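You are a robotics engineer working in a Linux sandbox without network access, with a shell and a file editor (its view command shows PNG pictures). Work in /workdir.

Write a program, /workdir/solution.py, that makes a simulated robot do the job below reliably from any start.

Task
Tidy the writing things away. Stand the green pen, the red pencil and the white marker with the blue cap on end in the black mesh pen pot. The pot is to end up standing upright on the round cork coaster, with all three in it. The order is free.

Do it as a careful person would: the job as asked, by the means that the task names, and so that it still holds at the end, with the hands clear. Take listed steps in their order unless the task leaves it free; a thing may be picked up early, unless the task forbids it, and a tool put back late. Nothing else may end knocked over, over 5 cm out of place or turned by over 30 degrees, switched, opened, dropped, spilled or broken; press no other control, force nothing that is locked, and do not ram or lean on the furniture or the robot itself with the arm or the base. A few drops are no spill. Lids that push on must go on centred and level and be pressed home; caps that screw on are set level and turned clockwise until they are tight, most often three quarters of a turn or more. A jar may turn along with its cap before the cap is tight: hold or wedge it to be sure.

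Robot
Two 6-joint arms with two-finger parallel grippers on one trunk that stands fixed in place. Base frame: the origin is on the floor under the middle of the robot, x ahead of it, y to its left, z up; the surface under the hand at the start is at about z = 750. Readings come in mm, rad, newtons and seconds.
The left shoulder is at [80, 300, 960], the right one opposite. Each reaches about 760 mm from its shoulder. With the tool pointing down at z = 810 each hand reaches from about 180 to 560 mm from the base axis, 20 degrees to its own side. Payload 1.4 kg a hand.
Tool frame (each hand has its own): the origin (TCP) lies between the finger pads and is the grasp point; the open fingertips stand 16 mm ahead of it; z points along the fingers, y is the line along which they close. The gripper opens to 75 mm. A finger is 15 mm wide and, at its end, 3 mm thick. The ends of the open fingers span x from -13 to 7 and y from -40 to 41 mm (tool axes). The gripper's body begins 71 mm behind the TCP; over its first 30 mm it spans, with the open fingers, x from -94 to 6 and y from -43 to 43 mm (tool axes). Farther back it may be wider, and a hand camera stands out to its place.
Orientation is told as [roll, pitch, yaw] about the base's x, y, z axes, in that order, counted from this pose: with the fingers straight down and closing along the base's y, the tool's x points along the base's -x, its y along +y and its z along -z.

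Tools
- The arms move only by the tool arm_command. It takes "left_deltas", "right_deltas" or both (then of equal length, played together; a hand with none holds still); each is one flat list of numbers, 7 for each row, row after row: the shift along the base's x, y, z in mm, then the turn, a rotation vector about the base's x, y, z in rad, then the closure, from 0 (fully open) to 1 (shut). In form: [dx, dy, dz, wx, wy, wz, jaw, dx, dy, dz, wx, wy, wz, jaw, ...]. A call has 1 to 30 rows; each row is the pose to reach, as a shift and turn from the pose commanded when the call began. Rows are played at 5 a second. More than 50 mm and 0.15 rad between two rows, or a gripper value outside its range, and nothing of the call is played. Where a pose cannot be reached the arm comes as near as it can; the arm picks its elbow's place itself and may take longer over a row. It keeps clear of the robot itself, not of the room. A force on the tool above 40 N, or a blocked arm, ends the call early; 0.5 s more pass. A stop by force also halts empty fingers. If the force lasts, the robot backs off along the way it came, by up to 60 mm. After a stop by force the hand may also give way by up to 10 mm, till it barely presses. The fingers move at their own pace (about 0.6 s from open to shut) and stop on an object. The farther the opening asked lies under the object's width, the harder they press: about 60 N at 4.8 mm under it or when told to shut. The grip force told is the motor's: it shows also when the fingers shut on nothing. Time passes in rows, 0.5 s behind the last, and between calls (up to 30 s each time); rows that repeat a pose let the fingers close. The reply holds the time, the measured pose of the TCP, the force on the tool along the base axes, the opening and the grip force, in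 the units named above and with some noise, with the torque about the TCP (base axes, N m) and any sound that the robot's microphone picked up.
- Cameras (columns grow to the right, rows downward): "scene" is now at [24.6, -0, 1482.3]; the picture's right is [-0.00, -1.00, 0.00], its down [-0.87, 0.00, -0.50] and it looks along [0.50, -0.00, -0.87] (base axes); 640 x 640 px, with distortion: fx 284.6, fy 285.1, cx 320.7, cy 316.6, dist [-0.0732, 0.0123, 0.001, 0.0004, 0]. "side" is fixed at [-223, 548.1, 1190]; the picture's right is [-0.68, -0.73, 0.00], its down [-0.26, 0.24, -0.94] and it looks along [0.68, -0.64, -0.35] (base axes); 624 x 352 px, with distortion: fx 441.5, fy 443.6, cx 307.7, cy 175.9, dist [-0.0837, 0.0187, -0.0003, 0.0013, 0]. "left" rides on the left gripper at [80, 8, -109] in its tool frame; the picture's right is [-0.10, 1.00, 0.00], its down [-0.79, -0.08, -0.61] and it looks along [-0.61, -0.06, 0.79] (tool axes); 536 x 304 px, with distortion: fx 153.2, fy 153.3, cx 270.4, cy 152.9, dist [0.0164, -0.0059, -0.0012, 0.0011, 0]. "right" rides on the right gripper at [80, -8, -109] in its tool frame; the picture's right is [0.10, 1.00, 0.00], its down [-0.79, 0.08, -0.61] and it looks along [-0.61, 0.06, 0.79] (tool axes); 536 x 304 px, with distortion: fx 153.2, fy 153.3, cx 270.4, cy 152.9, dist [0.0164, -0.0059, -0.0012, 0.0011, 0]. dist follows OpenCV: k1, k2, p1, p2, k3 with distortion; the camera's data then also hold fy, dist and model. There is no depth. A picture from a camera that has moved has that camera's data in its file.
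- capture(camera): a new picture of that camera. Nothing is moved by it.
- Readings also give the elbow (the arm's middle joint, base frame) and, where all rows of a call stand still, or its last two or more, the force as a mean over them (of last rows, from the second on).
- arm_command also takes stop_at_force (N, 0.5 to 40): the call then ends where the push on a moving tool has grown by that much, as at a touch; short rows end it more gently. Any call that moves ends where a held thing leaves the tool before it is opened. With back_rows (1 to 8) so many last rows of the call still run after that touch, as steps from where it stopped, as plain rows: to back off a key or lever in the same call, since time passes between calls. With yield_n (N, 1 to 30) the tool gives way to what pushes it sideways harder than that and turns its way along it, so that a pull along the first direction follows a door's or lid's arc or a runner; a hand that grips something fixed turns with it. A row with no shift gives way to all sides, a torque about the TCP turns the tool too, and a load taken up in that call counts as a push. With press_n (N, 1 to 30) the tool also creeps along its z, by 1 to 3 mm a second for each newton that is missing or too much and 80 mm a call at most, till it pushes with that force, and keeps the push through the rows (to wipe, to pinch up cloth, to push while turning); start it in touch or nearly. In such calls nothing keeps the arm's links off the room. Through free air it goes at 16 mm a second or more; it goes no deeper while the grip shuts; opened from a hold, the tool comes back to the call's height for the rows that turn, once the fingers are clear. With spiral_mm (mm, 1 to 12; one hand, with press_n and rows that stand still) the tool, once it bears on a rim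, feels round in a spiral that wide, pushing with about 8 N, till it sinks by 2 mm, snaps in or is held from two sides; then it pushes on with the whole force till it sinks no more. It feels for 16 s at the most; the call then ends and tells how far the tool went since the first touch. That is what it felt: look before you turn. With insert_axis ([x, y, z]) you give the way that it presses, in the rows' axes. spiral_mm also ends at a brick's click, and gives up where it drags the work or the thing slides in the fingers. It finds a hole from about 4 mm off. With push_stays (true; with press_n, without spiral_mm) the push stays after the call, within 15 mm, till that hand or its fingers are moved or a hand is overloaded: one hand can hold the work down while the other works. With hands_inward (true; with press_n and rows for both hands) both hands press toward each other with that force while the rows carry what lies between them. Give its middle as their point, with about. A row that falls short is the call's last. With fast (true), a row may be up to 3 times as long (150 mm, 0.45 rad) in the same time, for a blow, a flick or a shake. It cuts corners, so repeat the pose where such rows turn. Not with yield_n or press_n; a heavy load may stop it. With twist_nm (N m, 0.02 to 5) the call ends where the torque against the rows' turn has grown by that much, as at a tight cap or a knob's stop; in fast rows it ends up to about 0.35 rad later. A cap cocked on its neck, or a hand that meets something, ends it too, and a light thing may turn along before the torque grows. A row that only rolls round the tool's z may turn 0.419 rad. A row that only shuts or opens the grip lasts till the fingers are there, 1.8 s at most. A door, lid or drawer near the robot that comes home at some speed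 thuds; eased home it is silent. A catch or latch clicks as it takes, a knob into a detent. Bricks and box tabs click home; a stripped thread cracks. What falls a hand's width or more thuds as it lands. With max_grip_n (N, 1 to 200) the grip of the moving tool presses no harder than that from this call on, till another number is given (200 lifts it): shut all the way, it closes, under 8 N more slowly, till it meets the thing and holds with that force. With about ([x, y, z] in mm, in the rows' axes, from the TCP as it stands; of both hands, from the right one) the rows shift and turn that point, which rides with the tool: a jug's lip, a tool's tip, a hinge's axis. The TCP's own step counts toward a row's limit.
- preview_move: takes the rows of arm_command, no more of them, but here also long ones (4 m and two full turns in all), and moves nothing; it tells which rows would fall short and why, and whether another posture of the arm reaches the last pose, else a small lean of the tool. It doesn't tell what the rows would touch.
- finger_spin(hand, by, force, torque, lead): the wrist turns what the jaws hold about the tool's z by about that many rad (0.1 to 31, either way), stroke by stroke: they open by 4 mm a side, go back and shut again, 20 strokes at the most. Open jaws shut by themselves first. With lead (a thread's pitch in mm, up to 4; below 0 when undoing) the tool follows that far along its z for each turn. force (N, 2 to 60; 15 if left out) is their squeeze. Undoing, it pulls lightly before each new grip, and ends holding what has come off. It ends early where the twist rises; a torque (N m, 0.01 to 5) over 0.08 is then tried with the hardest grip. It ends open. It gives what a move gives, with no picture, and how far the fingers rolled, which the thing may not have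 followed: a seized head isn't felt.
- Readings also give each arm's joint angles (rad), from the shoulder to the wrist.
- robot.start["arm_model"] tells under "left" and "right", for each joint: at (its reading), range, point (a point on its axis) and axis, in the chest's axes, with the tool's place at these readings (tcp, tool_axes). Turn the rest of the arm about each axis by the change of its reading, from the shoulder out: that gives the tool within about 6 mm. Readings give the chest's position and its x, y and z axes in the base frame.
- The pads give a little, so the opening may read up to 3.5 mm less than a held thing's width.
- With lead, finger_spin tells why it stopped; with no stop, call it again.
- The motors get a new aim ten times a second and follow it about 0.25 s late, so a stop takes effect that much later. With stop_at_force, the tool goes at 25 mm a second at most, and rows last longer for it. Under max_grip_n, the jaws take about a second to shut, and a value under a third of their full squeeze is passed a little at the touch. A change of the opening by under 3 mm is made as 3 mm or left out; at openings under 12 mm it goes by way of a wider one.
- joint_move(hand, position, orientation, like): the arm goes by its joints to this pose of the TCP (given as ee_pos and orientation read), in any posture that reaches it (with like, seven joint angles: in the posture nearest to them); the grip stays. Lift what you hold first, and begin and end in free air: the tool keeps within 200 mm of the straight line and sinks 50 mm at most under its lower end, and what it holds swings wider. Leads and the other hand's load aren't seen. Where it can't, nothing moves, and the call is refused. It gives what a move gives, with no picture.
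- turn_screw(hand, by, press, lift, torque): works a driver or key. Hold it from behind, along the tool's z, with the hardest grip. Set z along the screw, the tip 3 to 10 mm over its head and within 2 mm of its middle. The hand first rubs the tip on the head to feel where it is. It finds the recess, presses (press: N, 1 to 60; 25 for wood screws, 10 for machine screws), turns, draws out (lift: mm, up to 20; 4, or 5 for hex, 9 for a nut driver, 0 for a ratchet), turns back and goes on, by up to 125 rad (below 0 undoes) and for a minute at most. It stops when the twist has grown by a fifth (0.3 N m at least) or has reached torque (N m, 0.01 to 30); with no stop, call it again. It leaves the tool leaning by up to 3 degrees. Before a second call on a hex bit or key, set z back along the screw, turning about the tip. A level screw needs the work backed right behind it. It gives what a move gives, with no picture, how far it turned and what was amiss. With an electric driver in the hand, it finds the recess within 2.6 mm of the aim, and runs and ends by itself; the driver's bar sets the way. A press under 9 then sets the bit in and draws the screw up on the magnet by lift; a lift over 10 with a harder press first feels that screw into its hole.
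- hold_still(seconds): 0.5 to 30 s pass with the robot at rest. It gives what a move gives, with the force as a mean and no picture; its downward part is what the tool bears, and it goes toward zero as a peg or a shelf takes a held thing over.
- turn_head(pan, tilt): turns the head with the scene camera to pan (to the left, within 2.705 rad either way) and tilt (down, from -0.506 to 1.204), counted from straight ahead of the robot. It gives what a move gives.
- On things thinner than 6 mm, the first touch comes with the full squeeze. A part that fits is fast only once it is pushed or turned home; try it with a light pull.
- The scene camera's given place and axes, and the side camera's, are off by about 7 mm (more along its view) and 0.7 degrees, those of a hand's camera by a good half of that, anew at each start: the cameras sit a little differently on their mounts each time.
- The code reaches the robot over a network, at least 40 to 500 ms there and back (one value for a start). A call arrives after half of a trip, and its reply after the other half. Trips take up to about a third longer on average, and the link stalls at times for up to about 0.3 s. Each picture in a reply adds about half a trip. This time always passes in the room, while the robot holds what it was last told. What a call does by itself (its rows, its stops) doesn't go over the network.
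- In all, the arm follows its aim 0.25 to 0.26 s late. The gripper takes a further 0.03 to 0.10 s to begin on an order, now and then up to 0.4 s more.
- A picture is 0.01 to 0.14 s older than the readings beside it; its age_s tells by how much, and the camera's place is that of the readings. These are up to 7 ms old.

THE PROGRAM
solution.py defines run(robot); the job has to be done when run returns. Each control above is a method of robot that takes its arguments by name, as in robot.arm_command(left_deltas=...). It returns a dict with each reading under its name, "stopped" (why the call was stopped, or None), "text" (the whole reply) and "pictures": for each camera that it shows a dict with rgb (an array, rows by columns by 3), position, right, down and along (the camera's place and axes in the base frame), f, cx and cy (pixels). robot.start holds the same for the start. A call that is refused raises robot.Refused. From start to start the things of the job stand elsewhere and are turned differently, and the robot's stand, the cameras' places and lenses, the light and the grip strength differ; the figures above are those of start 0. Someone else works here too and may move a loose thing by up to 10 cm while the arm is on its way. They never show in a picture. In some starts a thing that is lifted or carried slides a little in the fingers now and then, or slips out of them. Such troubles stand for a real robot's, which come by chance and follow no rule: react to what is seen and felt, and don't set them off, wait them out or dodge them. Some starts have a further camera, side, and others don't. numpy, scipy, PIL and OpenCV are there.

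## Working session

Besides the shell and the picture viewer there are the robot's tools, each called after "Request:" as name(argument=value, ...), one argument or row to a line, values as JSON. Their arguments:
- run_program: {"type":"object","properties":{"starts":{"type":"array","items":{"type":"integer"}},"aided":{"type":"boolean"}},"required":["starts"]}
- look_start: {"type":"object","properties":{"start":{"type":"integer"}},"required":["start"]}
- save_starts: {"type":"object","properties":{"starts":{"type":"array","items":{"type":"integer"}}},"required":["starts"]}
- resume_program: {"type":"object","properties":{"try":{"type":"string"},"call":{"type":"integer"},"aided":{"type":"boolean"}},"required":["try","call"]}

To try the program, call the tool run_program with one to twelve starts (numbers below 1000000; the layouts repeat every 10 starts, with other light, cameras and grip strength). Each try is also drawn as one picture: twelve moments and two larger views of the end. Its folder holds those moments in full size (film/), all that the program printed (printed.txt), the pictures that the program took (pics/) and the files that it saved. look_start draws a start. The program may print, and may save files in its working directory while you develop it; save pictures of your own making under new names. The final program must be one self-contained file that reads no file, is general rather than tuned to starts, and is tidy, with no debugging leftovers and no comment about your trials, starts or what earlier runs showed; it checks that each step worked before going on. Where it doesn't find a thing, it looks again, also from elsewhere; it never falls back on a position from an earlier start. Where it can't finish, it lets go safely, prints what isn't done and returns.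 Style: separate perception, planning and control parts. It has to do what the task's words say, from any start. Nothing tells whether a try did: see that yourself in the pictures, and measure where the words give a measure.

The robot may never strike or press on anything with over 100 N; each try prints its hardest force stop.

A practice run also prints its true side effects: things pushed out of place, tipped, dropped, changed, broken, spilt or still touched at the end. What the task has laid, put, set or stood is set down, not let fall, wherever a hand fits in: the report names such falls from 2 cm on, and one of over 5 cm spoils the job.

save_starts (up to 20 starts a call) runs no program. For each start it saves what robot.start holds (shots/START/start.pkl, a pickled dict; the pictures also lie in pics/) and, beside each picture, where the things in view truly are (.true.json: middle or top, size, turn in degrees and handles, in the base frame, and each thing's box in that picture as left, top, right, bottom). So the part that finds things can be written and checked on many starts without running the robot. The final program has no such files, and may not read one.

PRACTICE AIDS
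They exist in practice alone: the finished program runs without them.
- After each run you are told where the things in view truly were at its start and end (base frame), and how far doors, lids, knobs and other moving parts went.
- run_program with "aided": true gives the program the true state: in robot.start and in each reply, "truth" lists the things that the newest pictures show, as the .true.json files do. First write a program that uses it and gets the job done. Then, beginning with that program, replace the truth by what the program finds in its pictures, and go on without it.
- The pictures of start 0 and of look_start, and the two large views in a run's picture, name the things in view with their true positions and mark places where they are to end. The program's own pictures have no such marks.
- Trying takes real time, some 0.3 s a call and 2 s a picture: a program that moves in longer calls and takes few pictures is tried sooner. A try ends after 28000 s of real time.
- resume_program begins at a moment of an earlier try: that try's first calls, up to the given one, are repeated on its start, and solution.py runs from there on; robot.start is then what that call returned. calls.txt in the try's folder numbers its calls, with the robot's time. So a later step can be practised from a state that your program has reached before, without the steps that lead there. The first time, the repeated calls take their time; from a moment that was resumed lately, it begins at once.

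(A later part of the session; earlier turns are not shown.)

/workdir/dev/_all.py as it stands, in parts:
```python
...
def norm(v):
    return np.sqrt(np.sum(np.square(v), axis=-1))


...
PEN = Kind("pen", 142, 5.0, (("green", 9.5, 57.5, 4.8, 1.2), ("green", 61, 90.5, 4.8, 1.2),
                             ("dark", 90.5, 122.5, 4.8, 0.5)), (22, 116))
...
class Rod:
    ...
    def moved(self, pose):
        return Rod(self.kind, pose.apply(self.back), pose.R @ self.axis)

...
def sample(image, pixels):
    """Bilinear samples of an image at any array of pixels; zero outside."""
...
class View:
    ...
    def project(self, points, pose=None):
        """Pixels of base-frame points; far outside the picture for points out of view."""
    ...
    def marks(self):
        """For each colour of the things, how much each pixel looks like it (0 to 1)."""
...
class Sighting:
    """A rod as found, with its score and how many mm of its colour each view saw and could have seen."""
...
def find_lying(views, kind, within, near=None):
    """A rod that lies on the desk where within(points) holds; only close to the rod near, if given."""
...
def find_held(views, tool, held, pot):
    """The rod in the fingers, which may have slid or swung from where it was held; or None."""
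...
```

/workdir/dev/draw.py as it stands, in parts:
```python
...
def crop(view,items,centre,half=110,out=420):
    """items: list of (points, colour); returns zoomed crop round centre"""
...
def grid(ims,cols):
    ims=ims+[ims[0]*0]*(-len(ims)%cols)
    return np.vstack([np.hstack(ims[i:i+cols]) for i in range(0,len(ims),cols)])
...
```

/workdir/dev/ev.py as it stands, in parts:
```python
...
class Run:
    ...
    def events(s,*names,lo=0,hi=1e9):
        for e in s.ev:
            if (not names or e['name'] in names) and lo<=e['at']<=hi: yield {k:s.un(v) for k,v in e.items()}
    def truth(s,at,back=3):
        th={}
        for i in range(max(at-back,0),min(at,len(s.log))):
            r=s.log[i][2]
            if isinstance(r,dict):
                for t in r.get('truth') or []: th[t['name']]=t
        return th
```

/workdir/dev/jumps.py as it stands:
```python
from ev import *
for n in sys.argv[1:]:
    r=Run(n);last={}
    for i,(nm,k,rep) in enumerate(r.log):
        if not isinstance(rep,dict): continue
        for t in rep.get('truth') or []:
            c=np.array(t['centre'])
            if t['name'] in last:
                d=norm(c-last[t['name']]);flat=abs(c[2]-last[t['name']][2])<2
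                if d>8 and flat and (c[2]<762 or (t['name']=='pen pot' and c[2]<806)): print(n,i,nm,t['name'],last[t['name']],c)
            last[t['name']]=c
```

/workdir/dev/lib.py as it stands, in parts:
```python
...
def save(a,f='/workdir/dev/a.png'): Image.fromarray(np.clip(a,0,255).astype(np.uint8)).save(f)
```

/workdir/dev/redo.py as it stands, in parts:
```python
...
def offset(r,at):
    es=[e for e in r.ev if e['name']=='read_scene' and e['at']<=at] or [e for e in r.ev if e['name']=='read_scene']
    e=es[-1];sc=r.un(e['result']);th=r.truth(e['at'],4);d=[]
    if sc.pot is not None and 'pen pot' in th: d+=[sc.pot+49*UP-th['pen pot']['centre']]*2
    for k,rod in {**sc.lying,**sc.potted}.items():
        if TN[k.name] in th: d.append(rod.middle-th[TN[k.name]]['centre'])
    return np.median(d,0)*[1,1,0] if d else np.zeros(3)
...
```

Request:
run_program(
  starts=[19,20,21,22,23,24],
  aided=true,
)

```text
start 19: the program ran to its end; ended at 374 s after 176 calls; force stops 0; side effects: none; picture: runs/009_start19/film.png
truly, at the start (base frame, mm): pencil middle [417.0, -224.0, 754.0], turned 170.0 degrees; pen pot middle [519.0, 48.0, 799.0], turned 6.0 degrees; pen middle [389.0, 300.0, 755.0], turned 69.0 degrees; marker pen middle [564.0, 284.0, 759.0], turned 117.0 degrees; coaster middle [556.0, -93.0, 753.0], turned 163.0 degrees; microfibre cloth middle [483.0, -432.0, 751.0], its own corners [[385.0, -348.0, 751.0], [398.0, -525.0, 751.0], [575.0, -513.0, 751.0], [562.0, -337.0, 751.0]], 100% lying open; foam windscreen middle [760.0, 325.0, 1011.0], turned -88.0 degrees; down arrow key middle [769.0, 298.0, 776.0], slid to -0.0 (shut 0.0, open 3.0); back arrow key middle [769.0, 317.0, 776.0], slid to -0.0 (shut 0.0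, open 3.0); forward arrow key middle [769.0, 279.0, 776.0], slid to -0.0 (shut 0.0, open 3.0); fn key middle [769.0, 346.0, 776.0], slid to -0.0 (shut 0.0, open 3.0); menu key middle [769.0, 370.0, 776.0], slid to -0.0 (shut 0.0, open 3.0); microphone middle [787.0, 329.0, 953.0], turned to -0.0 degrees (shut 0.0, open -45.0); second alt key middle [769.0, 394.0, 776.0], slid to -0.0 (shut 0.0, open 3.0); up arrow key middle [788.0, 298.0, 778.0], slid to -0.0 (shut 0.0, open 3.0); second shift key middle [788.0, 337.0, 778.0], slid to -0.0 (shut 0.0, open 3.0)
truly, at the end (base frame, mm): pencil middle [565.0, -81.0, 831.0], turned -153.0 degrees; pen pot middle [556.0, -96.0, 805.0], turned 15.0 degrees; pen middle [559.0, -107.0, 820.0], turned 176.0 degrees; marker pen middle [575.0, -97.0, 827.0], turned 12.0 degrees; coaster middle [556.0, -93.0, 753.0], turned 163.0 degrees; microfibre cloth middle [483.0, -432.0, 751.0], its own corners [[385.0, -348.0, 751.0], [398.0, -525.0, 751.0], [575.0, -513.0, 751.0], [562.0, -337.0, 751.0]], 100% lying open
truly, parts that move: down arrow key slides from 0 (shut) to 3 (open) mm: -0 at the start, -0 to -0 on the way, -0 at the end; back arrow key slides from 0 (shut) to 3 (open) mm: -0 at the start, -0 to -0 on the way, -0 at the end; forward arrow key slides from 0 (shut) to 3 (open) mm: -0 at the start, -0 to -0 on the way, -0 at the end; fn key slides from 0 (shut) to 3 (open) mm: -0 at the start, -0 to -0 on the way, -0 at the end; menu key slides from 0 (shut) to 3 (open) mm: -0 at the start, -0 to -0 on the way, -0 at the end; microphone turns from 0 (shut) to -45 (open) degrees: -0 at the start, -0 to -0 on the way, -0 at the end; second alt key slides from 0 (shut) to 3 (open) mm: -0 at the start, -0 to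 -0 on the way, -0 at the end; up arrow key slides from 0 (shut) to 3 (open) mm: -0 at the start, -0 to -0 on the way, -0 at the end
[10 t=8] pot_rod left marker
Trying again: the left arm was stopped: stopped in row 6 (left hand): the held thing left the tool; the commanded pose is now the measured one
[31 t=56] pot_rod left marker
Trying again: the left arm was stopped: stopped in row 9 (left hand): the held thing left the tool; the commanded pose is now the measured one
[50 t=103] pot_rod left marker
[78 t=169] pot_rod left pen
[114 t=244] pot_rod right pencil
[141 t=303] carry_pot right 
Done: all three stand in the pot, the pot on the coaster.
calls 177 clock 372.6 cpu 89

start 20: the program ran to its end; ended at 428 s after 186 calls; force stops 0; side effects: none; picture: runs/009_start20/film.png
truly, at the start (base frame, mm): pencil middle [371.0, -96.0, 754.0], turned -65.0 degrees; pen pot middle [546.0, 120.0, 799.0], turned 89.0 degrees; pen middle [341.0, 214.0, 755.0], turned -96.0 degrees; marker pen middle [426.0, 228.0, 759.0], turned 119.0 degrees; coaster middle [507.0, -149.0, 753.0], turned 166.0 degrees; microfibre cloth middle [433.0, -382.0, 751.0], its own corners [[335.0, -298.0, 751.0], [348.0, -475.0, 751.0], [525.0, -463.0, 751.0], [512.0, -287.0, 751.0]], 100% lying open; side monitor power button middle [633.0, -441.0, 817.0], slid to -0.0 (shut 0.0, open 2.0); foam windscreen middle [710.0, 375.0, 1011.0], turned -88.0 degrees; fn key middle [719.0, 396.0, 776.0], slid to -0.0 (shut 0.0, open 3.0); microphone middle [737.0, 379.0, 953.0], turned to -0.0 degrees (shut 0.0, open -45.0); menu key middle [719.0, 420.0, 776.0], slid to -0.0 (shut 0.0, open 3.0); up arrow key middle [738.0, 348.0, 778.0], slid to -0.0 (shut 0.0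, open 3.0); second shift key middle [738.0, 387.0, 778.0], slid to -0.0 (shut 0.0, open 3.0); second alt key middle [719.0, 444.0, 776.0], slid to -0.0 (shut 0.0, open 3.0); enter key middle [757.0, 382.0, 780.0], slid to -0.0 (shut 0.0, open 3.0); pgdn key middle [780.0, 329.0, 781.0], slid to -0.0 (shut 0.0, open 3.0)
truly, at the end (base frame, mm): pencil middle [503.0, -132.0, 833.0], turned -115.0 degrees; pen pot middle [509.0, -152.0, 805.0], turned 87.0 degrees; pen middle [522.0, -160.0, 820.0], turned -97.0 degrees; marker pen middle [507.0, -157.0, 821.0], turned -94.0 degrees; coaster middle [507.0, -149.0, 753.0], turned 166.0 degrees; microfibre cloth middle [433.0, -382.0, 751.0], its own corners [[335.0, -298.0, 751.0], [348.0, -475.0, 751.0], [525.0, -463.0, 751.0], [512.0, -287.0, 751.0]], 100% lying open; side monitor power button middle [633.0, -441.0, 817.0], slid to -0.0 (shut 0.0, open 2.0); foam windscreen middle [710.0, 375.0, 1011.0], turned -88.0 degrees
truly, parts that move: side monitor power button slides from 0 (shut) to 2 (open) mm: -0 at the start, -0 to -0 on the way, -0 at the end; fn key slides from 0 (shut) to 3 (open) mm: -0 at the start, -0 to -0 on the way, -0 at the end; microphone turns from 0 (shut) to -45 (open) degrees: -0 at the start, -0 to -0 on the way, -0 at the end; menu key slides from 0 (shut) to 3 (open) mm: -0 at the start, -0 to -0 on the way, -0 at the end; up arrow key slides from 0 (shut) to 3 (open) mm: -0 at the start, -0 to -0 on the way, -0 at the end; second shift key slides from 0 (shut) to 3 (open) mm: -0 at the start, -0 to -0 on the way, -0 at the end; second alt key slides from 0 (shut) to 3 (open) mm: -0 at the start, -0 to -0 on the way, -0 at the end; enter key slides from 0 (shut) to 3 (open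) mm: -0 at the start, -0 to -0 on the way, -0 at the end
[10 t=8] pot_rod left marker
Trying again: the marker is not to be seen in the fingers
[24 t=42] lay left marker
[37 t=69] pot_rod left marker
[66 t=141] pot_rod left pen
[98 t=239] pot_rod right pencil
[133 t=324] carry_pot left 
Done: all three stand in the pot, the pot on the coaster.
calls 187 clock 428.1 cpu 107

start 21: the program ran to its end; ended at 273 s after 133 calls; force stops 0; side effects: none; picture: runs/009_start21/film.png
truly, at the start (base frame, mm): pencil middle [354.0, -206.0, 754.0], turned 10.0 degrees; pen pot middle [468.0, 88.0, 799.0], turned 165.0 degrees; pen middle [349.0, 159.0, 755.0], turned 177.0 degrees; marker pen middle [463.0, 297.0, 759.0], turned -15.0 degrees; coaster middle [446.0, -99.0, 753.0], turned -103.0 degrees; microfibre cloth middle [383.0, -382.0, 751.0], its own corners [[285.0, -298.0, 751.0], [298.0, -475.0, 751.0], [475.0, -463.0, 751.0], [462.0, -287.0, 751.0]], 100% lying open; forward arrow key middle [669.0, 329.0, 776.0], slid to -0.0 (shut 0.0, open 3.0); down arrow key middle [669.0, 348.0, 776.0], slid to -0.0 (shut 0.0, open 3.0); back arrow key middle [669.0, 367.0, 776.0], slid to -0.0 (shut 0.0, open 3.0); foam windscreen middle [660.0, 375.0, 1011.0], turned -88.0 degrees; microphone middle [687.0, 379.0, 953.0], turned to -0.0 degrees (shut 0.0, open -45.0); fn key middle [669.0, 396.0, 776.0], slid to -0.0 (shut 0.0, open 3.0); up arrow key middle [688.0, 348.0, 778.0], slid to -0.0 (shut 0.0, open 3.0); menu key middle [669.0, 420.0, 776.0], slid to -0.0 (shut 0.0, open 3.0); second shift key middle [688.0, 387.0, 778.0], slid to -0.0 (shut 0.0, open 3.0); second alt key middle [669.0, 444.0, 776.0], slid to -0.0 (shut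 0.0, open 3.0)
truly, at the end (base frame, mm): pencil middle [451.0, -82.0, 832.0], turned 53.0 degrees; pen pot middle [446.0, -99.0, 805.0], turned 157.0 degrees; pen middle [458.0, -94.0, 821.0], turned -41.0 degrees; marker pen middle [449.0, -110.0, 822.0], turned 51.0 degrees; coaster middle [446.0, -99.0, 753.0], turned -103.0 degrees; microfibre cloth middle [383.0, -382.0, 751.0], its own corners [[285.0, -298.0, 751.0], [298.0, -475.0, 751.0], [475.0, -463.0, 751.0], [462.0, -287.0, 751.0]], 100% lying open; foam windscreen middle [660.0, 375.0, 1011.0], turned -88.0 degrees; microphone middle [687.0, 379.0, 953.0], turned to -0.0 degrees (shut 0.0, open -45.0); forward arrow key middle [669.0, 329.0, 776.0], slid to -0.0 (shut 0.0, open 3.0); down arrow key middle [669.0, 348.0, 776.0], slid to -0.0 (shut 0.0, open 3.0); back arrow key middle [669.0, 367.0, 776.0], slid to -0.0 (shut 0.0, open 3.0); fn key middle [669.0, 396.0, 776.0], slid to -0.0 (shut 0.0, open 3.0)
truly, parts that move: forward arrow key slides from 0 (shut) to 3 (open) mm: -0 at the start, -0 to -0 on the way, -0 at the end; down arrow key slides from 0 (shut) to 3 (open) mm: -0 at the start, -0 to -0 on the way, -0 at the end; back arrow key slides from 0 (shut) to 3 (open) mm: -0 at the start, -0 to -0 on the way, -0 at the end; microphone turns from 0 (shut) to -45 (open) degrees: -0 at the start, -0 to -0 on the way, -0 at the end; fn key slides from 0 (shut) to 3 (open) mm: -0 at the start, -0 to -0 on the way, -0 at the end; up arrow key slides from 0 (shut) to 3 (open) mm: -0 at the start, -0 to -0 on the way, -0 at the end; menu key slides from 0 (shut) to 3 (open) mm: -0 at the start, -0 to -0 on the way, -0 at the end; second shift key slides from 0 (shut) to 3 (open) mm: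 -0 at the start, -0 to -0 on the way, -0 at the end
[10 t=7] pot_rod left marker
[42 t=77] pot_rod right pen
[73 t=154] pot_rod right pencil
[99 t=210] carry_pot left 
Done: all three stand in the pot, the pot on the coaster.
calls 134 clock 272.3 cpu 73

start 22: the program ran to its end; ended at 425 s after 161 calls; force stops 0; side effects: none; picture: runs/009_start22/film.png
truly, at the start (base frame, mm): pencil middle [453.0, -184.0, 754.0], turned -37.0 degrees; pen pot middle [479.0, -2.0, 799.0], turned -164.0 degrees; pen middle [479.0, 299.0, 755.0], turned -90.0 degrees; marker pen middle [560.0, 225.0, 759.0], turned 107.0 degrees; coaster middle [613.0, -177.0, 753.0], turned 147.0 degrees; microfibre cloth middle [533.0, -432.0, 751.0], its own corners [[435.0, -348.0, 751.0], [448.0, -525.0, 751.0], [625.0, -513.0, 751.0], [612.0, -337.0, 751.0]], 100% lying open; foam windscreen middle [810.0, 325.0, 1011.0], turned -88.0 degrees; down arrow key middle [819.0, 298.0, 776.0], slid to -0.0 (shut 0.0, open 3.0); back arrow key middle [819.0, 317.0, 776.0], slid to -0.0 (shut 0.0, open 3.0); forward arrow key middle [819.0, 279.0, 776.0], slid to -0.0 (shut 0.0, open 3.0); fn key middle [819.0, 346.0, 776.0], slid to -0.0 (shut 0.0, open 3.0); menu key middle [819.0, 370.0, 776.0], slid to -0.0 (shut 0.0, open 3.0); second alt key middle [819.0, 394.0, 776.0], slid to -0.0 (shut 0.0, open 3.0); microphone middle [837.0, 329.0, 953.0], turned to -0.0 degrees (shut 0.0, open -45.0)
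truly, at the end (base frame, mm): pencil middle [608.0, -158.0, 832.0], turned 65.0 degrees; pen pot middle [610.0, -177.0, 805.0], turned -159.0 degrees; pen middle [621.0, -178.0, 819.0], turned -58.0 degrees; marker pen middle [614.0, -192.0, 825.0], turned -63.0 degrees; coaster middle [614.0, -177.0, 753.0], turned 147.0 degrees; microfibre cloth middle [533.0, -432.0, 751.0], its own corners [[435.0, -348.0, 751.0], [448.0, -525.0, 751.0], [625.0, -513.0, 751.0], [612.0, -337.0, 751.0]], 100% lying open
truly, parts that move: down arrow key slides from 0 (shut) to 3 (open) mm: -0 at the start, -0 to -0 on the way, -0 at the end; back arrow key slides from 0 (shut) to 3 (open) mm: -0 at the start, -0 to -0 on the way, -0 at the end; forward arrow key slides from 0 (shut) to 3 (open) mm: -0 at the start, -0 to -0 on the way, -0 at the end; fn key slides from 0 (shut) to 3 (open) mm: -0 at the start, -0 to -0 on the way, -0 at the end; menu key slides from 0 (shut) to 3 (open) mm: -0 at the start, -0 to -0 on the way, -0 at the end; second alt key slides from 0 (shut) to 3 (open) mm: -0 at the start, -0 to -0 on the way, -0 at the end; microphone turns from 0 (shut) to -45 (open) degrees: -0 at the start, -0 to -0 on the way, -0 at the end; second shift key slides from 0 (shut) to 3 (open) mm: -0 at the start, -0 to -0 on the way, -0 at the end
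[10 t=9] pot_rod left marker
[38 t=76] pot_rod left pen
Trying again: the pen is not where it was
[68 t=225] pot_rod left pen
[94 t=280] pot_rod right pencil
[122 t=347] carry_pot right 
Done: all three stand in the pot, the pot on the coaster.
calls 162 clock 423.2 cpu 141

start 23: the program ran to its end; ended at 386 s after 171 calls; force stops 0; side effects: none; picture: runs/009_start23/film.png
truly, at the start (base frame, mm): pencil middle [572.0, -168.0, 754.0], turned -80.0 degrees; pen pot middle [430.0, -10.0, 799.0], turned -120.0 degrees; pen middle [359.0, 126.0, 755.0], turned 103.0 degrees; marker pen middle [444.0, 219.0, 759.0], turned -60.0 degrees; coaster middle [522.0, 95.0, 753.0], turned 150.0 degrees; forward arrow key middle [453.0, 423.0, 776.0], slid to -0.0 (shut 0.0, open 3.0); down arrow key middle [439.0, 436.0, 776.0], slid to -0.0 (shut 0.0, open 3.0); microphone middle [430.0, 471.0, 953.0], turned to -0.0 degrees (shut 0.0, open -45.0); back arrow key middle [426.0, 450.0, 776.0], slid to -0.0 (shut 0.0, open 3.0); up arrow key middle [453.0, 450.0, 778.0], slid to -0.0 (shut 0.0, open 3.0); foam windscreen middle [414.0, 449.0, 1011.0], turned -43.0 degrees; fn key middle [405.0, 470.0, 776.0], slid to -0.0 (shut 0.0, open 3.0); second shift key middle [425.0, 477.0, 778.0], slid to -0.0 (shut 0.0, open 3.0); menu key middle [388.0, 487.0, 776.0], slid to -0.0 (shut 0.0, open 3.0); pgdn key middle [495.0, 466.0, 781.0], slid to -0.0 (shut 0.0, open 3.0); enter key middle [442.0, 487.0, 780.0], slid to -0.0 (shut 0.0, open 3.0)
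truly, at the end (base frame, mm): pencil middle [535.0, 107.0, 833.0], turned 11.0 degrees; pen pot middle [521.0, 95.0, 805.0], turned -131.0 degrees; pen middle [524.0, 81.0, 820.0], turned -14.0 degrees; marker pen middle [536.0, 94.0, 826.0], turned -18.0 degrees; coaster middle [522.0, 95.0, 753.0], turned 150.0 degrees; foam windscreen middle [414.0, 449.0, 1011.0], turned -43.0 degrees; microphone middle [430.0, 471.0, 953.0], turned to -0.0 degrees (shut 0.0, open -45.0); back arrow key middle [426.0, 450.0, 776.0], slid to -0.0 (shut 0.0, open 3.0); down arrow key middle [439.0, 436.0, 776.0], slid to -0.0 (shut 0.0, open 3.0); forward arrow key middle [453.0, 423.0, 776.0], slid to -0.0 (shut 0.0, open 3.0); fn key middle [405.0, 470.0, 776.0], slid to -0.0 (shut 0.0, open 3.0); menu key middle [388.0, 487.0, 776.0], slid to -0.0 (shut 0.0, open 3.0); second alt key middle [371.0, 504.0, 776.0], slid to -0.0 (shut 0.0, open 3.0); up arrow key middle [453.0, 450.0, 778.0], slid to -0.0 (shut 0.0, open 3.0); second shift key middle [425.0, 477.0, 778.0], slid to -0.0 (shut 0.0, open 3.0); slash key middle [400.0, 502.0, 778.0], slid to -0.0 (shut 0.0, open 3.0)
truly, parts that move: forward arrow key slides from 0 (shut) to 3 (open) mm: -0 at the start, -0 to -0 on the way, -0 at the end; down arrow key slides from 0 (shut) to 3 (open) mm: -0 at the start, -0 to -0 on the way, -0 at the end; microphone turns from 0 (shut) to -45 (open) degrees: -0 at the start, -0 to -0 on the way, -0 at the end; back arrow key slides from 0 (shut) to 3 (open) mm: -0 at the start, -0 to -0 on the way, -0 at the end; up arrow key slides from 0 (shut) to 3 (open) mm: -0 at the start, -0 to -0 on the way, -0 at the end; fn key slides from 0 (shut) to 3 (open) mm: -0 at the start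, -0 to -0 on the way, -0 at the end; second shift key slides from 0 (shut) to 3 (open) mm: -0 at the start, -0 to -0 on the way, -0 at the end; menu key slides from 0 (shut) to 3 (open) mm: -0 at the start, -0 to -0 on the way, -0 at the end
[10 t=8] pot_rod left marker
[38 t=69] pot_rod left pen
[65 t=133] shift_rod right pencil
[74 t=158] lay right pencil
[88 t=195] pot_rod right pencil
Trying again: the pencil is not in the fingers
[107 t=249] pot_rod left pencil
[136 t=317] carry_pot left 
Done: all three stand in the pot, the pot on the coaster.
calls 172 clock 384.9 cpu 89

start 24: the program ran to its end; ended at 10 s after 35 calls; force stops 0; side effects: none; picture: runs/009_start24/film.png
truly, at the start (base frame, mm): pencil middle [445.0, -219.0, 754.0], turned -100.0 degrees; pen pot middle [396.0, -29.0, 799.0], turned 74.0 degrees; pen middle [525.0, 224.0, 755.0], turned 11.0 degrees; marker pen middle [520.0, 56.0, 759.0], turned 52.0 degrees; coaster middle [539.0, -157.0, 753.0], turned 8.0 degrees; microfibre cloth middle [483.0, -432.0, 751.0], its own corners [[385.0, -348.0, 751.0], [398.0, -525.0, 751.0], [575.0, -513.0, 751.0], [562.0, -337.0, 751.0]], 100% lying open; foam windscreen middle [760.0, 325.0, 1011.0], turned -88.0 degrees; down arrow key middle [769.0, 298.0, 776.0], slid to -0.0 (shut 0.0, open 3.0); back arrow key middle [769.0, 317.0, 776.0], slid to -0.0 (shut 0.0, open 3.0); forward arrow key middle [769.0, 279.0, 776.0], slid to -0.0 (shut 0.0, open 3.0); fn key middle [769.0, 346.0, 776.0], slid to -0.0 (shut 0.0, open 3.0); menu key middle [769.0, 370.0, 776.0], slid to -0.0 (shut 0.0, open 3.0); microphone middle [787.0, 329.0, 953.0], turned to -0.0 degrees (shut 0.0, open -45.0); second alt key middle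 [769.0, 394.0, 776.0], slid to -0.0 (shut 0.0, open 3.0); up arrow key middle [788.0, 298.0, 778.0], slid to -0.0 (shut 0.0, open 3.0); second shift key middle [788.0, 337.0, 778.0], slid to -0.0 (shut 0.0, open 3.0)
truly, at the end (base frame, mm): pencil middle [445.0, -219.0, 754.0], turned -100.0 degrees; pen pot middle [396.0, -29.0, 799.0], turned 74.0 degrees; pen middle [525.0, 224.0, 755.0], turned 11.0 degrees; marker pen middle [520.0, 56.0, 759.0], turned 52.0 degrees; coaster middle [539.0, -157.0, 753.0], turned 8.0 degrees; microfibre cloth middle [483.0, -432.0, 751.0], its own corners [[385.0, -348.0, 751.0], [398.0, -525.0, 751.0], [575.0, -513.0, 751.0], [562.0, -337.0, 751.0]], 100% lying open; foam windscreen middle [760.0, 325.0, 1011.0], turned -88.0 degrees; down arrow key middle [769.0, 298.0, 776.0], slid to -0.0 (shut 0.0, open 3.0); back arrow key middle [769.0, 317.0, 776.0], slid to -0.0 (shut 0.0, open 3.0); forward arrow key middle [769.0, 279.0, 776.0], slid to -0.0 (shut 0.0, open 3.0); fn key middle [769.0, 346.0, 776.0], slid to -0.0 (shut 0.0, open 3.0); menu key middle [769.0, 370.0, 776.0], slid to -0.0 (shut 0.0, open 3.0); microphone middle [787.0, 329.0, 953.0], turned to -0.0 degrees (shut 0.0, open -45.0); second alt key middle [769.0, 394.0, 776.0], slid to -0.0 (shut 0.0, open 3.0); up arrow key middle [788.0, 298.0, 778.0], slid to -0.0 (shut 0.0, open 3.0); second shift key middle [788.0, 337.0, 778.0], slid to -0.0 (shut 0.0, open 3.0)
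truly, parts that move: down arrow key slides from 0 (shut) to 3 (open) mm: -0 at the start, -0 to -0 on the way, -0 at the end; back arrow key slides from 0 (shut) to 3 (open) mm: -0 at the start, -0 to -0 on the way, -0 at the end; forward arrow key slides from 0 (shut) to 3 (open) mm: -0 at the start, -0 to -0 on the way, -0 at the end; fn key slides from 0 (shut) to 3 (open) mm: -0 at the start, -0 to -0 on the way, -0 at the end; menu key slides from 0 (shut) to 3 (open) mm: -0 at the start, -0 to -0 on the way, -0 at the end; microphone turns from 0 (shut) to -45 (open) degrees: -0 at the start, -0 to -0 on the way, -0 at the end; second alt key slides from 0 (shut) to 3 (open) mm: -0 at the start, -0 to -0 on the way, -0 at the end; up arrow key slides from 0 (shut) to 3 (open) mm: -0 at the start, -0 to -0 on the way, -0 at the end
n: the left arm's move was refused: -0.0013333333333331865 is not a number from 0 to 1
Trying again: the left arm's move was refused: -0.0013333333333331865 is not a number from 0 to 1
Trying again: the left arm's move was refused: -0.0013333333333331865 is not a number from 0 to 1
Trying again: the left arm's move was refused: -0.0013333333333331865 is not a number from 0 to 1
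Trying again: the left arm's move was refused: -0.0013333333333331865 is not a number from 0 to 1
Trying again: the left arm's move was refused: -0.0013333333333331865 is not a number from 0 to 1
Trying again: the left arm's move was refused: -0.0013333333333331865 is not a number from 0 to 1
Trying again: the left arm's move was refused: -0.0013333333333331865 is not a number from 0 to 1
Trying again: the left arm's move was refused: -0.0013333333333331865 is not a number from 0 to 1
Trying again: the left arm's move was refused: -0.0013333333333331865 is not a number from 0 to 1
Trying again: the left arm's move was refused: -0.0013333333333331865 is not a number from 0 to 1
Trying again: the left arm's move was refused: -0.0013333333333331865 is not a number from 0 to 1
Trying again: the left arm's move was refused: -0.0013333333333331865 is not a number from 0 to 1
Trying again: the left arm's move was refused: -0.0013333333333331865 is not a number from 0 to 1
Trying again: the left arm's move was refused: -0.0013333333333331865 is not a number from 0 to 1
Trying again: the left arm's move was refused: -0.0013333333333331865 is not a number from 0 to 1
Trying again: the left arm's move was refused: -0.0013333333333331865 is not a number from 0 to 1
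Trying again: the left arm's move was refused: -0.0013333333333331865 is not a number from 0 to 1
Trying again: the left arm's move was refused: -0.0013333333333331865 is not a number from 0 to 1
Trying again: the left arm's move was refused: -0.0013333333333331865 is not a number from 0 to 1
Trying again: the left arm's move was refused: -0.0013333333333331865 is not a number from 0 to 1
Trying again: the left arm's move was refused: -0.0013333333333331865 is not a number from 0 to 1
Trying again: the left arm's move was refused: -0.0013333333333331865 is not a number from 0 to 1
Trying again: the left arm's move was refused: -0.0013333333333331865 is not a number from 0 to 1
Not done: the pot was not found; the coaster was not found; the marker was not found; the pen was not found; the pencil was not found
calls 36 clock 1.2 cpu 3
```

```bash
cd /workdir/dev; cat tr.py t.sh; python3 tr.py 9_20 10 37 | cut -c1-220
```

```text
from ev import *
r=Run(sys.argv[1])
lo=int(sys.argv[2]) if len(sys.argv)>2 else 0; hi=int(sys.argv[3]) if len(sys.argv)>3 else 1e9
last={};evs={}
for e in r.ev: evs.setdefault(e['at'],[]).append(e)
f0=lambda v:'['+' '.join(f'{x:.0f}' for x in v)+']'
f1=lambda v:'['+' '.join(f'{x:.1f}' for x in v)+']'
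for i,(n,k,rep) in enumerate(r.log):
    if not lo<=i<=hi:
        for t in (isinstance(rep,dict) and rep.get('truth')) or []: last[t['name']]=np.array(t['centre'])
        continue
    s=''
    for e in evs.get(i,[]):
        nm=e['name']
        if nm in('slide','touch_down','grip','open','follow','pot_rod','carry_pot','lay','shift_rod'):
            if nm=='follow' and 'slide' in s: continue
            s+=nm+' '
            if nm=='slide' and e.get('after'):
                a=r.un(e['after'])[0];g=r.un(e['args'][1]);d=g.step_to(a['pose']);s+='miss'+f1(d[:3])+f1(np.degrees(d[3:]))+' '
        elif nm=='locate':
            res=r.un(e['result']);g=r.un(e['args'][2])
            s+='fix '+('NONE ' if res is None else f'{res.match:.2f} '+f1(g.step_to(res.pose)[:3])+f1(np.degrees(g.step_to(res.pose)[3:]))+' ')
        elif nm.startswith('find_'):
            res=r.un(e['result']);th=r.truth(i)
            kind=[a for a in r.un(e['args'][1:3]) if isinstance(a,(Kind,Rod))]
            kind=kind and (kind[0].kind if isinstance(kind[0],Rod) else kind[0])
            t=th.get(TN[kind.name] if kind else 'coaster' if 'coaster' in nm else 'pen pot')
            if res is None:
                if not(kind and t and nm!='find_held' and (t['centre'][2]>780)==(nm=='find_lying')): s+=f'{nm[5:]}:{kind.name if kind else ""} NONE '
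                continue
            p=res.rod.middle if kind else res[:3]+([0,0,-3] if 'coaster' in nm else [0,0,49])
            s+=f'{nm[5:]}{":"+kind.name if kind else ""}'+(f0(p-t['centre']) if t else '?')+(f'({res.score:.0f}) ' if kind else ' ')
    if isinstance(rep,str): s+='REFUSED '+rep
    elif n=='arm_command':
        h='left' if 'left_deltas' in k else 'right'
        s=f"{h[0]}{len(k[h+'_deltas'])//7} {s}w={rep[h+'_gripper_width']} f={f0(rep[h+'_ft_force'])} {rep['stopped'] or ''}"
        if any(w in rep['text'] for w in('sound','hear','thud','click')): s+=' SOUND '+[l for l in rep['text'].split('\n') if any(w in l for w in('sound','hear','thud','click'))][0][:90]
    for t in (isinstance(rep,dict) and rep.get('truth')) or []:
        if t['name'] in('pencil','pen','marker pen','pen pot','coaster'):
            c=np.array(t['centre'])
            if t['name'] not in last or norm(c-last[t['name']])>1.5: s+=f" <{t['name']} {f0(c)} y{t.get('yaw'):.0f} t{t.get('tilt')}>";last[t['name']]=c
    if s: print(i,s)
python3 tr.py "$@" | sed -e 's/<\(pencil\|pen\|marker pen\) \[[^>]*> *//g' | cut -c1-230 | grep -v "^[0-9]* [lr][0-9]* \(follow\|open\)\? \?w=[0-9.]* f=\[[-0-9 ]*\] *$" | grep -v "^[0-9]* fix 0.[6-9][0-9] [^ ]* [^ ]* [^ ]* [^ ]* [^ ]* *$"
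10 r15 fix 0.82 [0.5 -0.5 0.5][0.2 -0.3 0.2] coaster[-3 12 0] pot[-8 8 0] coaster[-3 12 0] pot[-8 8 0] lying:marker[-9 5 0](179) lying:pen[-6 4 0](75) lying:pencil[-3 9 0](274) pot_rod follow w=75.0 f=[-7 -1 -0] 
11 l16 follow w=42.0 f=[0 1 2] 
13 fix 0.84 [-1.8 -0.6 4.3][0.8 0.1 0.5] 
14 l5 lying:marker[-10 4 0](97) slide miss[0.7 -0.6 -0.1][0.3 -0.4 -0.0] w=42.0 f=[1 1 4] 
16 l4 fix 0.83 [-0.6 -0.6 1.9][0.1 0.1 -0.1] lying:marker[-12 9 0](28) slide miss[-0.4 -1.6 -1.2][-0.2 -0.0 -0.4] w=42.0 f=[-1 -1 2] 
17 l11 touch_down w=42.0 f=[-1 0 5] 
18 l7 grip w=19.1 f=[0 -0 0]  <marker pen [422 226 759] y118 t1>
19 l6 slide miss[-0.9 -0.8 0.6][-0.1 0.3 -0.1] w=19.1 f=[1 -0 -2]  <marker pen [421 226 800] y118 t0>
20 l15 follow w=19.1 f=[-7 3 -3]  <marker pen [510 210 943] y90 t45>
21 l14 w=19.1 f=[-1 2 0]  <marker pen [559 125 937] y39 t84>
23 fix 0.74 [-4.1 -4.9 -6.3][-0.4 -0.1 -0.4] 
24 r15 pot[-8 8 0] held:marker NONE lay follow w=75.0 f=[4 0 2] 
25 l16 follow w=19.1 f=[9 -3 2]  <marker pen [561 225 928] y106 t45>
26 l15 w=19.1 f=[1 1 1]  <marker pen [539 272 796] y133 t1>
28 l5 fix 0.84 [-2.4 -1.9 -0.3][-0.1 0.2 -0.3] slide miss[-2.7 -0.4 0.1][-0.2 0.4 0.3] w=19.1 f=[-4 -1 1]  <marker pen [551 275 763] y133 t1>
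29 l11 touch_down w=19.1 f=[-5 -0 5]  <marker pen [553 275 759] y133 t1>
30 l4 open w=32.1 f=[2 -0 1] 
31 l8 slide miss[-2.7 -0.5 -1.5][-0.2 0.9 0.3] w=32.1 f=[2 0 -2] 
32 l12 follow w=32.1 f=[1 1 1] 
33 l4 open w=75.0 f=[2 1 1] 
35 coaster[-3 12 0] 
36 fix 0.84 [-0.4 0.7 -0.5][-0.1 -0.1 -0.0] 
37 r21 fix 0.83 [0.5 -0.1 -0.2][0.1 -0.1 0.0] coaster[3 11 0] pot[-2 11 0] coaster[3 11 0] pot[-2 11 0] lying:marker[-7 10 0](145) lying:pen[-4 6 0](84) lying:pencil[1 8 0](273) pot_rod follow w=75.0 f=[-1 -2 2] 
```

```bash
cd /workdir/dev; cat draw.py hv.py held.py; python3 jumps.py 9_19 9_20 9_21 9_22 9_23
```

```text
from lib import *
def crop(view,items,centre,half=110,out=420):
    """items: list of (points, colour); returns zoomed crop round centre"""
    c=view.project(centre);r=float(np.clip(half/view.pixel_size(centre),25,150));k=out/(2*r)
    M=np.array([[k,0,-(c[0]-r)*k],[0,k,-(c[1]-r)*k]])
    im=cv2.warpAffine(np.clip(view.rgb*1.15,0,255),M,(out,out),flags=cv2.INTER_CUBIC).clip(0,255).astype(np.uint8)
    for P,col in items:
        for p in view.project(np.reshape(P,(-1,3))):
            if p[0]>-1e3: cv2.circle(im,tuple(np.rint((M@[*p,1])*8).astype(int)),10,col,-1,cv2.LINE_AA,3)
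    return im
def pot_items(p): return [(p+circle(40,24),(255,255,0)),(p+circle(38.5,24)+96*UP,(0,255,255))]
def rod_items(r,col=(255,0,255)): return [(r.at(sorted({0,r.kind.length}|{b[k] for b in r.kind.bands for k in(1,2)})),col)]
def coaster_items(c): return [(c+circle(50,24),(0,0,255))]
def grid(ims,cols):
    ims=ims+[ims[0]*0]*(-len(ims)%cols)
    return np.vstack([np.hstack(ims[i:i+cols]) for i in range(0,len(ims),cols)])
def calviews(s,D=[]):
    if not D: D+=pickle.load(open('/workdir/dev/cal.pkl','rb'))
    st=start(s);out=[]
    for c in ('scene','left','right'):
        v=View(st['pictures'][c]);v.pose=Pose(*D[s]['poses'][c]);v.free_depth=D[s]['free'][c];out.append(v)
    return out
from redo import *
ims=[]
for arg in sys.argv[1:]:
    n,at=arg.split(':');r=Run(n);at=int(at)
    for e in r.events('find_held',lo=at,hi=at):
        views,tool,held,pot=e['args'];res=find_held(*e['args']);t=r.truth(at,4).get(TN[held.kind.name]);exp=held.moved(tool)
        c=np.array(t['centre'])+offset(r,at)
        print(arg,t,'exp',exp.middle-c,'found',res and (res.rod.middle-c,res.rod.ends[:,2],res.score))
        row=[crop(v,rod_items(exp)+(rod_items(res.rod,(0,255,0)) if res else [])+[(c,(255,255,0))],exp.middle,100,380) for v in views]
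        ims+=row+[row[0]*0]*(2-len(row))
save(grid(ims,4))
from ev import *
r=Run(sys.argv[1]); ims=[]
lo=int(sys.argv[2]) if len(sys.argv)>2 else 0; hi=int(sys.argv[3]) if len(sys.argv)>3 else 1e9
for e in r.events('find_held',lo=lo,hi=hi):
    views,tool,held,pot=e['args'];res=e['result'];t=r.truth(e['at']).get(TN[held.kind.name])
    exp=held.moved(tool)
    print(e['at'],held.kind.name,[v.camera for v in views],'exp',exp.middle,'true',t and (t['centre'],t.get('tilt')),'found',res and (res.rod.middle,round(res.score),res.seen,res.in_view))
    if res is None or 'all' in sys.argv:
        row=[crop(v,rod_items(exp)+(rod_items(res.rod,(0,255,0)) if res else [])+pot_items(pot),exp.middle-20*UP,130,380) for v in views]
        ims+=row+[row[0]*0]*(2-len(row))
if ims: save(grid(ims,4))
9_19 22 arm_command marker pen [564. 283. 759.] [543. 277. 760.]
9_22 39 arm_command pen [479. 299. 755.] [535. 363. 755.]
9_22 40 capture pen [535. 363. 755.] [545. 374. 755.]
```

```bash
cd /workdir/dev; python3 hv.py 9_20:24 ; cat redo.py; echo; sh t.sh 9_22 38 68
```

```text
9_20:24 {'name': 'marker pen', 'centre': [559.0, 125.0, 937.0], 'size': [135.0, 20.0, 18.0], 'yaw': 39.0, 'tilt': 84, 'foot_top_z': [869.0, 1006.0]} exp [-0.49 -3.44  3.69] found None
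"""redo.py name runs...: re-runs a detector on the recorded views"""
from ev import *
import _all
f0=lambda v:'['+' '.join(f'{x:.0f}' for x in v)+']'
def offset(r,at):
    es=[e for e in r.ev if e['name']=='read_scene' and e['at']<=at] or [e for e in r.ev if e['name']=='read_scene']
    e=es[-1];sc=r.un(e['result']);th=r.truth(e['at'],4);d=[]
    if sc.pot is not None and 'pen pot' in th: d+=[sc.pot+49*UP-th['pen pot']['centre']]*2
    for k,rod in {**sc.lying,**sc.potted}.items():
        if TN[k.name] in th: d.append(rod.middle-th[TN[k.name]]['centre'])
    return np.median(d,0)*[1,1,0] if d else np.zeros(3)
def cases(name,runs):
    for n in runs:
        r=Run(n)
        for e in r.events(name):
            a=e['args']
            kind={'find_lying':lambda:a[1],'find_potted':lambda:a[1],'find_held':lambda:a[2].kind}.get(name,lambda:None)()
            t=r.truth(e['at'],4).get(TN[kind.name] if kind else 'coaster' if 'coaster' in name else 'pen pot')
            if t is None: t=r.truth(e['at'],14).get(TN[kind.name] if kind else 'coaster' if 'coaster' in name else 'pen pot')
            if t is None: continue
            yield n,r,e,kind,np.array(t['centre'])+offset(r,e['at'])
if __name__=='__main__':
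    name=sys.argv[1];tot=[];thr=float(os.environ.get('THR',6))
    for n,r,e,kind,c in cases(name,sys.argv[2:]):
        a=e['args'];should=True
        if name=='find_lying':
            a[2]=lambda p:(p[...,0]>150)&(norm(p[...,:2])<820)&(np.abs(p[...,1])<560);should=c[2]<775
            if os.environ.get('NEAR') and len(a)<4: continue
        if name=='find_potted': should=c[2]>790 and norm((c-a[2])[:2])<45
        res=getattr(_all,name)(*a)
        p=None if res is None else res.rod.middle if kind else res[:3]+([0,0,-3] if 'coaster' in name else [0,0,49])
        err=None if p is None else p-c
        tot.append((should,res is not None,0 if err is None else norm(err)))
        if should!=(res is not None) or (should and norm(err)>thr):
            print(n,e['at'],kind.name if kind else '',''.join(v.camera[0] for v in a[0]),'should' if should else 'FALSE',err is not None and f0(err),res and kind and (round(res.score),res.seen,res.in_view) if kind else '')
    t=np.array(tot,float);ok=(t[:,0]>0)&(t[:,1]>0)
    print(len(t),'cases; missed',int(((t[:,0]>0)&(t[:,1]==0)).sum()),'false',int(((t[:,0]==0)&(t[:,1]>0)).sum()),'err med/90/max',np.percentile(t[ok,2],[50,90,100]))

38 r12 fix 0.80 [-0.3 -1.4 -0.9][0.1 -0.1 0.1] coaster[-5 -3 0] pot[-3 -3 0] coaster[-4 -3 0] pot[-3 -3 0] lying:marker[33 -2 -60](28) potted:marker[-2 -2 -0](237) lying:pen[-2 -5 0](36) lying:pencil[-4 -2 0](327) pot_rod follow w
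40  
42 l25 lying:pen[-2 -4 0](23) follow w=33.8 f=[3 0 3] 
46 coaster[-5 -3 0] 
48 l14 fix 0.80 [-0.2 -0.3 -0.6][0.1 -0.1 0.1] coaster[-6 -2 0] pot[-3 -3 0] coaster[-5 -2 0] pot[-3 -3 0] lying:marker[34 -1 -60](27) potted:marker[-4 -1 -0](237) lying:pen NONE lying:pencil[-4 -1 0](333) follow w=75.0 f=[-11 -2 
51 l14 pot[-3 -4 0] coaster[-5 -2 0] pot[-3 -4 0] potted:marker[-3 -1 0](330) lying:pen NONE lying:pencil[-4 -2 0](408) follow w=75.0 f=[5 3 2] 
55 r12 pot[-4 -3 0] coaster[-5 -2 0] pot[-4 -3 0] potted:marker[-3 -1 0](370) lying:pen NONE lying:pencil[-4 -1 0](449) follow w=75.0 f=[-1 1 -0] 
59 l23 pot[-4 -3 0] coaster[-5 -2 0] pot[-4 -3 0] potted:marker[-3 -1 0](447) lying:pen NONE lying:pencil[-4 -1 0](458) follow w=75.0 f=[-0 -1 -2] 
63 r14 pot[-4 -2 0] coaster[-5 -2 0] pot[-4 -2 0] potted:marker[-3 -1 0](481) lying:pen NONE lying:pencil[-4 -1 0](572) follow w=75.0 f=[3 -0 2] 
67 l15 pot[-4 -2 0] coaster[-5 -2 0] pot[-4 -2 0] potted:marker[-3 -1 0](566) lying:pen[-3 -5 0](31) lying:pencil[-4 -1 0](591) follow w=75.0 f=[-0 1 -0] 
68 r12 pot_rod follow w=75.0 f=[-11 1 -1] 
```

View /workdir/dev/a.png

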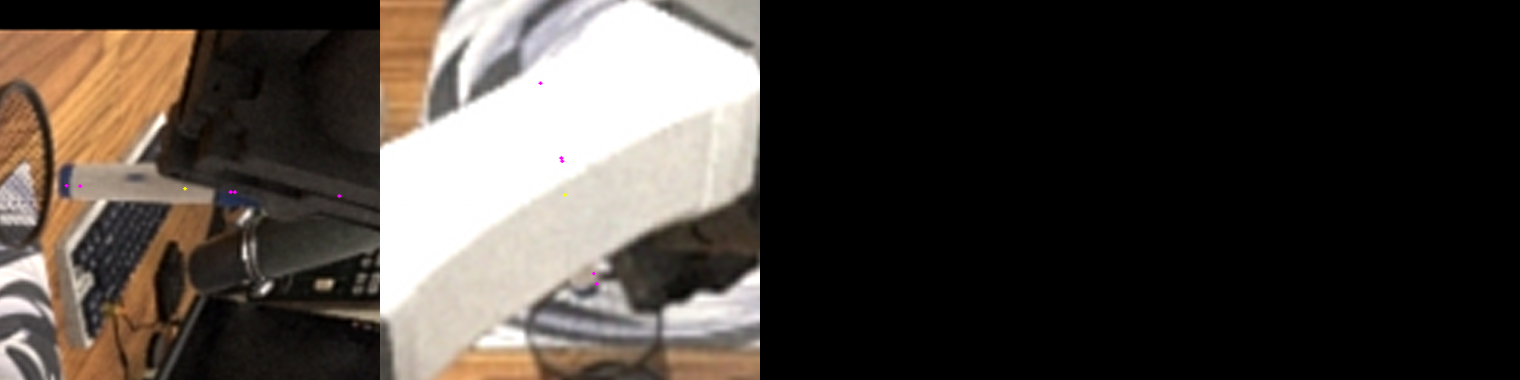

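```bash
cd /workdir/dev; cat > u1.py <<'E'
from redo import *
r=Run('9_20')
for e in r.events('find_held',lo=24,hi=24):
    old=Sighting.convincing;Sighting.convincing=lambda s,*a:print(s.score,s.seen,s.in_view,s.rod.middle) or True
    find_held(*e['args']);Sighting.convincing=old
    v=e['args'][0][0];exp=e['args'][2].moved(e['args'][1])
    for s in (0,2,4,6,8,10,30,50,92,95): print(s,sample(v.colour,v.project(exp.at([s])))[0],sample(v.marks['blue'],v.project(exp.at([s]))))
r=Run('9_22');ims=[]
for at in (38,48,59,67):
  for e in r.events('read_scene',lo=at,hi=at):
    views=e['args'][0];t=r.truth(at,30)['pen'];c=np.array(t['centre'])+offset(r,at)
    if at in(38,48): ims+=[crop(v,[],c,110,300) for v in views[:3:2]]
    else: ims+=[crop(views[-1],[],c,110,300)]
    old=Sighting.convincing;Sighting.convincing=lambda s,*a:print(at,[v.camera for v in views],round(s.score),s.seen,s.in_view,s.rod.middle-c) or True
    find_lying(views,PEN,lambda p:norm(p-c)<150);Sighting.convincing=old
save(grid(ims,3))
E
python3 u1.py
```

```text
9.949116777462182 [2.53 0.  ] [7.74 0.  ] [547.77 127.3  938.94]
0 [-0.71 -0.06  0.28] [0.5]
2 [-0.26  0.01  0.06] [0.1]
4 [ 0.05  0.05 -0.09] [0.]
6 [ 0.09  0.08 -0.14] [0.]
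8 [ 0.09  0.08 -0.16] [0.]
10 [ 0.09  0.09 -0.15] [0.]
30 [ 0.03  0.09 -0.16] [0.]
50 [-0.02  0.1  -0.17] [0.]
92 [-0.98 -0.01  0.01] [0.]
95 [-1.14  0.02 -0.  ] [0.]
38 ['left', 'right', 'scene'] 36 [30.41  9.75 51.61] [36.38 41.16 72.57] [ 0.53 -1.94  0.  ]
48 ['left', 'right', 'scene'] 2 [ 3.17  7.53 44.46] [23.7  40.28 70.51] [-1.26 -2.28  0.  ]
59 ['left', 'right', 'scene', 'left', 'right', 'left'] 5 [ 3.23  7.76 45.41  0.   16.91  0.  ] [23.86 43.54 71.68  0.   30.58  0.  ] [ 0.65 -2.58  0.  ]
67 ['left', 'right', 'scene', 'left', 'right', 'left', 'right', 'left'] 31 [ 3.43  7.63 45.48  0.   16.55  0.    0.   59.53] [23.85 43.25 71.58  0.   30.32  0.   20.1  59.83] [ 1.16 -2.63  0.  ]
```

View /workdir/dev/a.png

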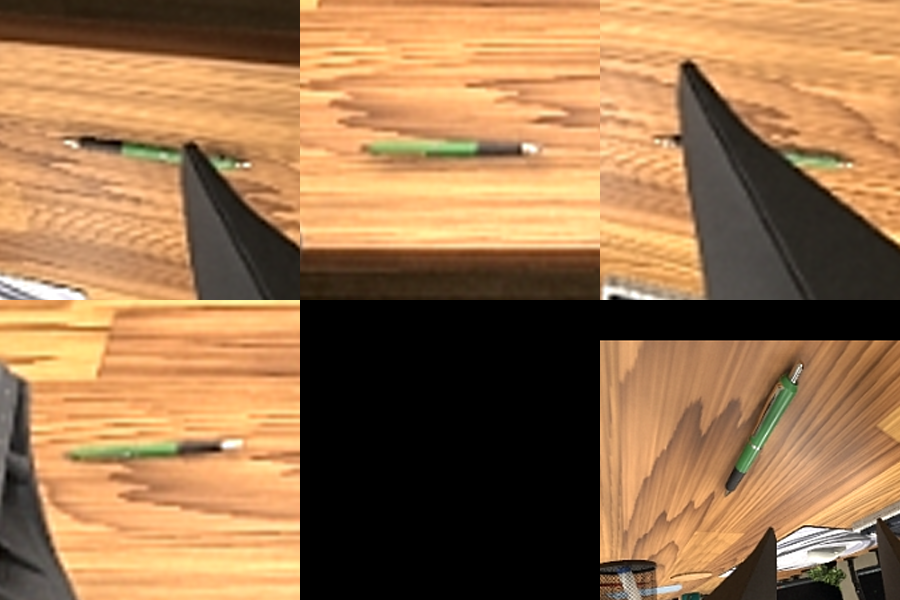

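Request:
save_starts(
  starts=[1000,1001,1002,1003,1004,1005,1006,1007,1008,1009,1010,1011,1012,1013,1014,1015,1016,1017,1018,1019],
)

```text
shots/1000: start.pkl, pics/000_scene.true.json, pics/000_right.true.json, pics/000_left.true.json, pics/000_side.true.json
shots/1001: start.pkl, pics/000_scene.true.json, pics/000_right.true.json, pics/000_left.true.json, pics/000_side.true.json
shots/1002: start.pkl, pics/000_scene.true.json, pics/000_right.true.json, pics/000_left.true.json, pics/000_side.true.json
shots/1003: start.pkl, pics/000_scene.true.json, pics/000_right.true.json, pics/000_left.true.json, pics/000_side.true.json
shots/1004: start.pkl, pics/000_scene.true.json, pics/000_right.true.json, pics/000_left.true.json, pics/000_side.true.json
shots/1005: start.pkl, pics/000_scene.true.json, pics/000_right.true.json, pics/000_left.true.json, pics/000_side.true.json
shots/1006: start.pkl, pics/000_scene.true.json, pics/000_right.true.json, pics/000_left.true.json, pics/000_side.true.json
shots/1007: start.pkl, pics/000_scene.true.json, pics/000_right.true.json, pics/000_left.true.json, pics/000_side.true.json
shots/1008: start.pkl, pics/000_scene.true.json, pics/000_right.true.json, pics/000_left.true.json, pics/000_side.true.json
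shots/1009: start.pkl, pics/000_scene.true.json, pics/000_right.true.json, pics/000_left.true.json, pics/000_side.true.json
shots/1010: start.pkl, pics/000_scene.true.json, pics/000_right.true.json, pics/000_left.true.json, pics/000_side.true.json
shots/1011: start.pkl, pics/000_scene.true.json, pics/000_right.true.json, pics/000_left.true.json, pics/000_side.true.json
shots/1012: start.pkl, pics/000_scene.true.json, pics/000_right.true.json, pics/000_left.true.json, pics/000_side.true.json
shots/1013: start.pkl, pics/000_scene.true.json, pics/000_right.true.json, pics/000_left.true.json, pics/000_side.true.json
shots/1014: start.pkl, pics/000_scene.true.json, pics/000_right.true.json, pics/000_left.true.json, pics/000_side.true.json
shots/1015: start.pkl, pics/000_scene.true.json, pics/000_right.true.json, pics/000_left.true.json, pics/000_side.true.json
shots/1016: start.pkl, pics/000_scene.true.json, pics/000_right.true.json, pics/000_left.true.json, pics/000_side.true.json
shots/1017: start.pkl, pics/000_scene.true.json, pics/000_right.true.json, pics/000_left.true.json, pics/000_side.true.json
shots/1018: start.pkl, pics/000_scene.true.json, pics/000_right.true.json, pics/000_left.true.json, pics/000_side.true.json
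shots/1019: start.pkl, pics/000_scene.true.json, pics/000_right.true.json, pics/000_left.true.json, pics/000_side.true.json
```

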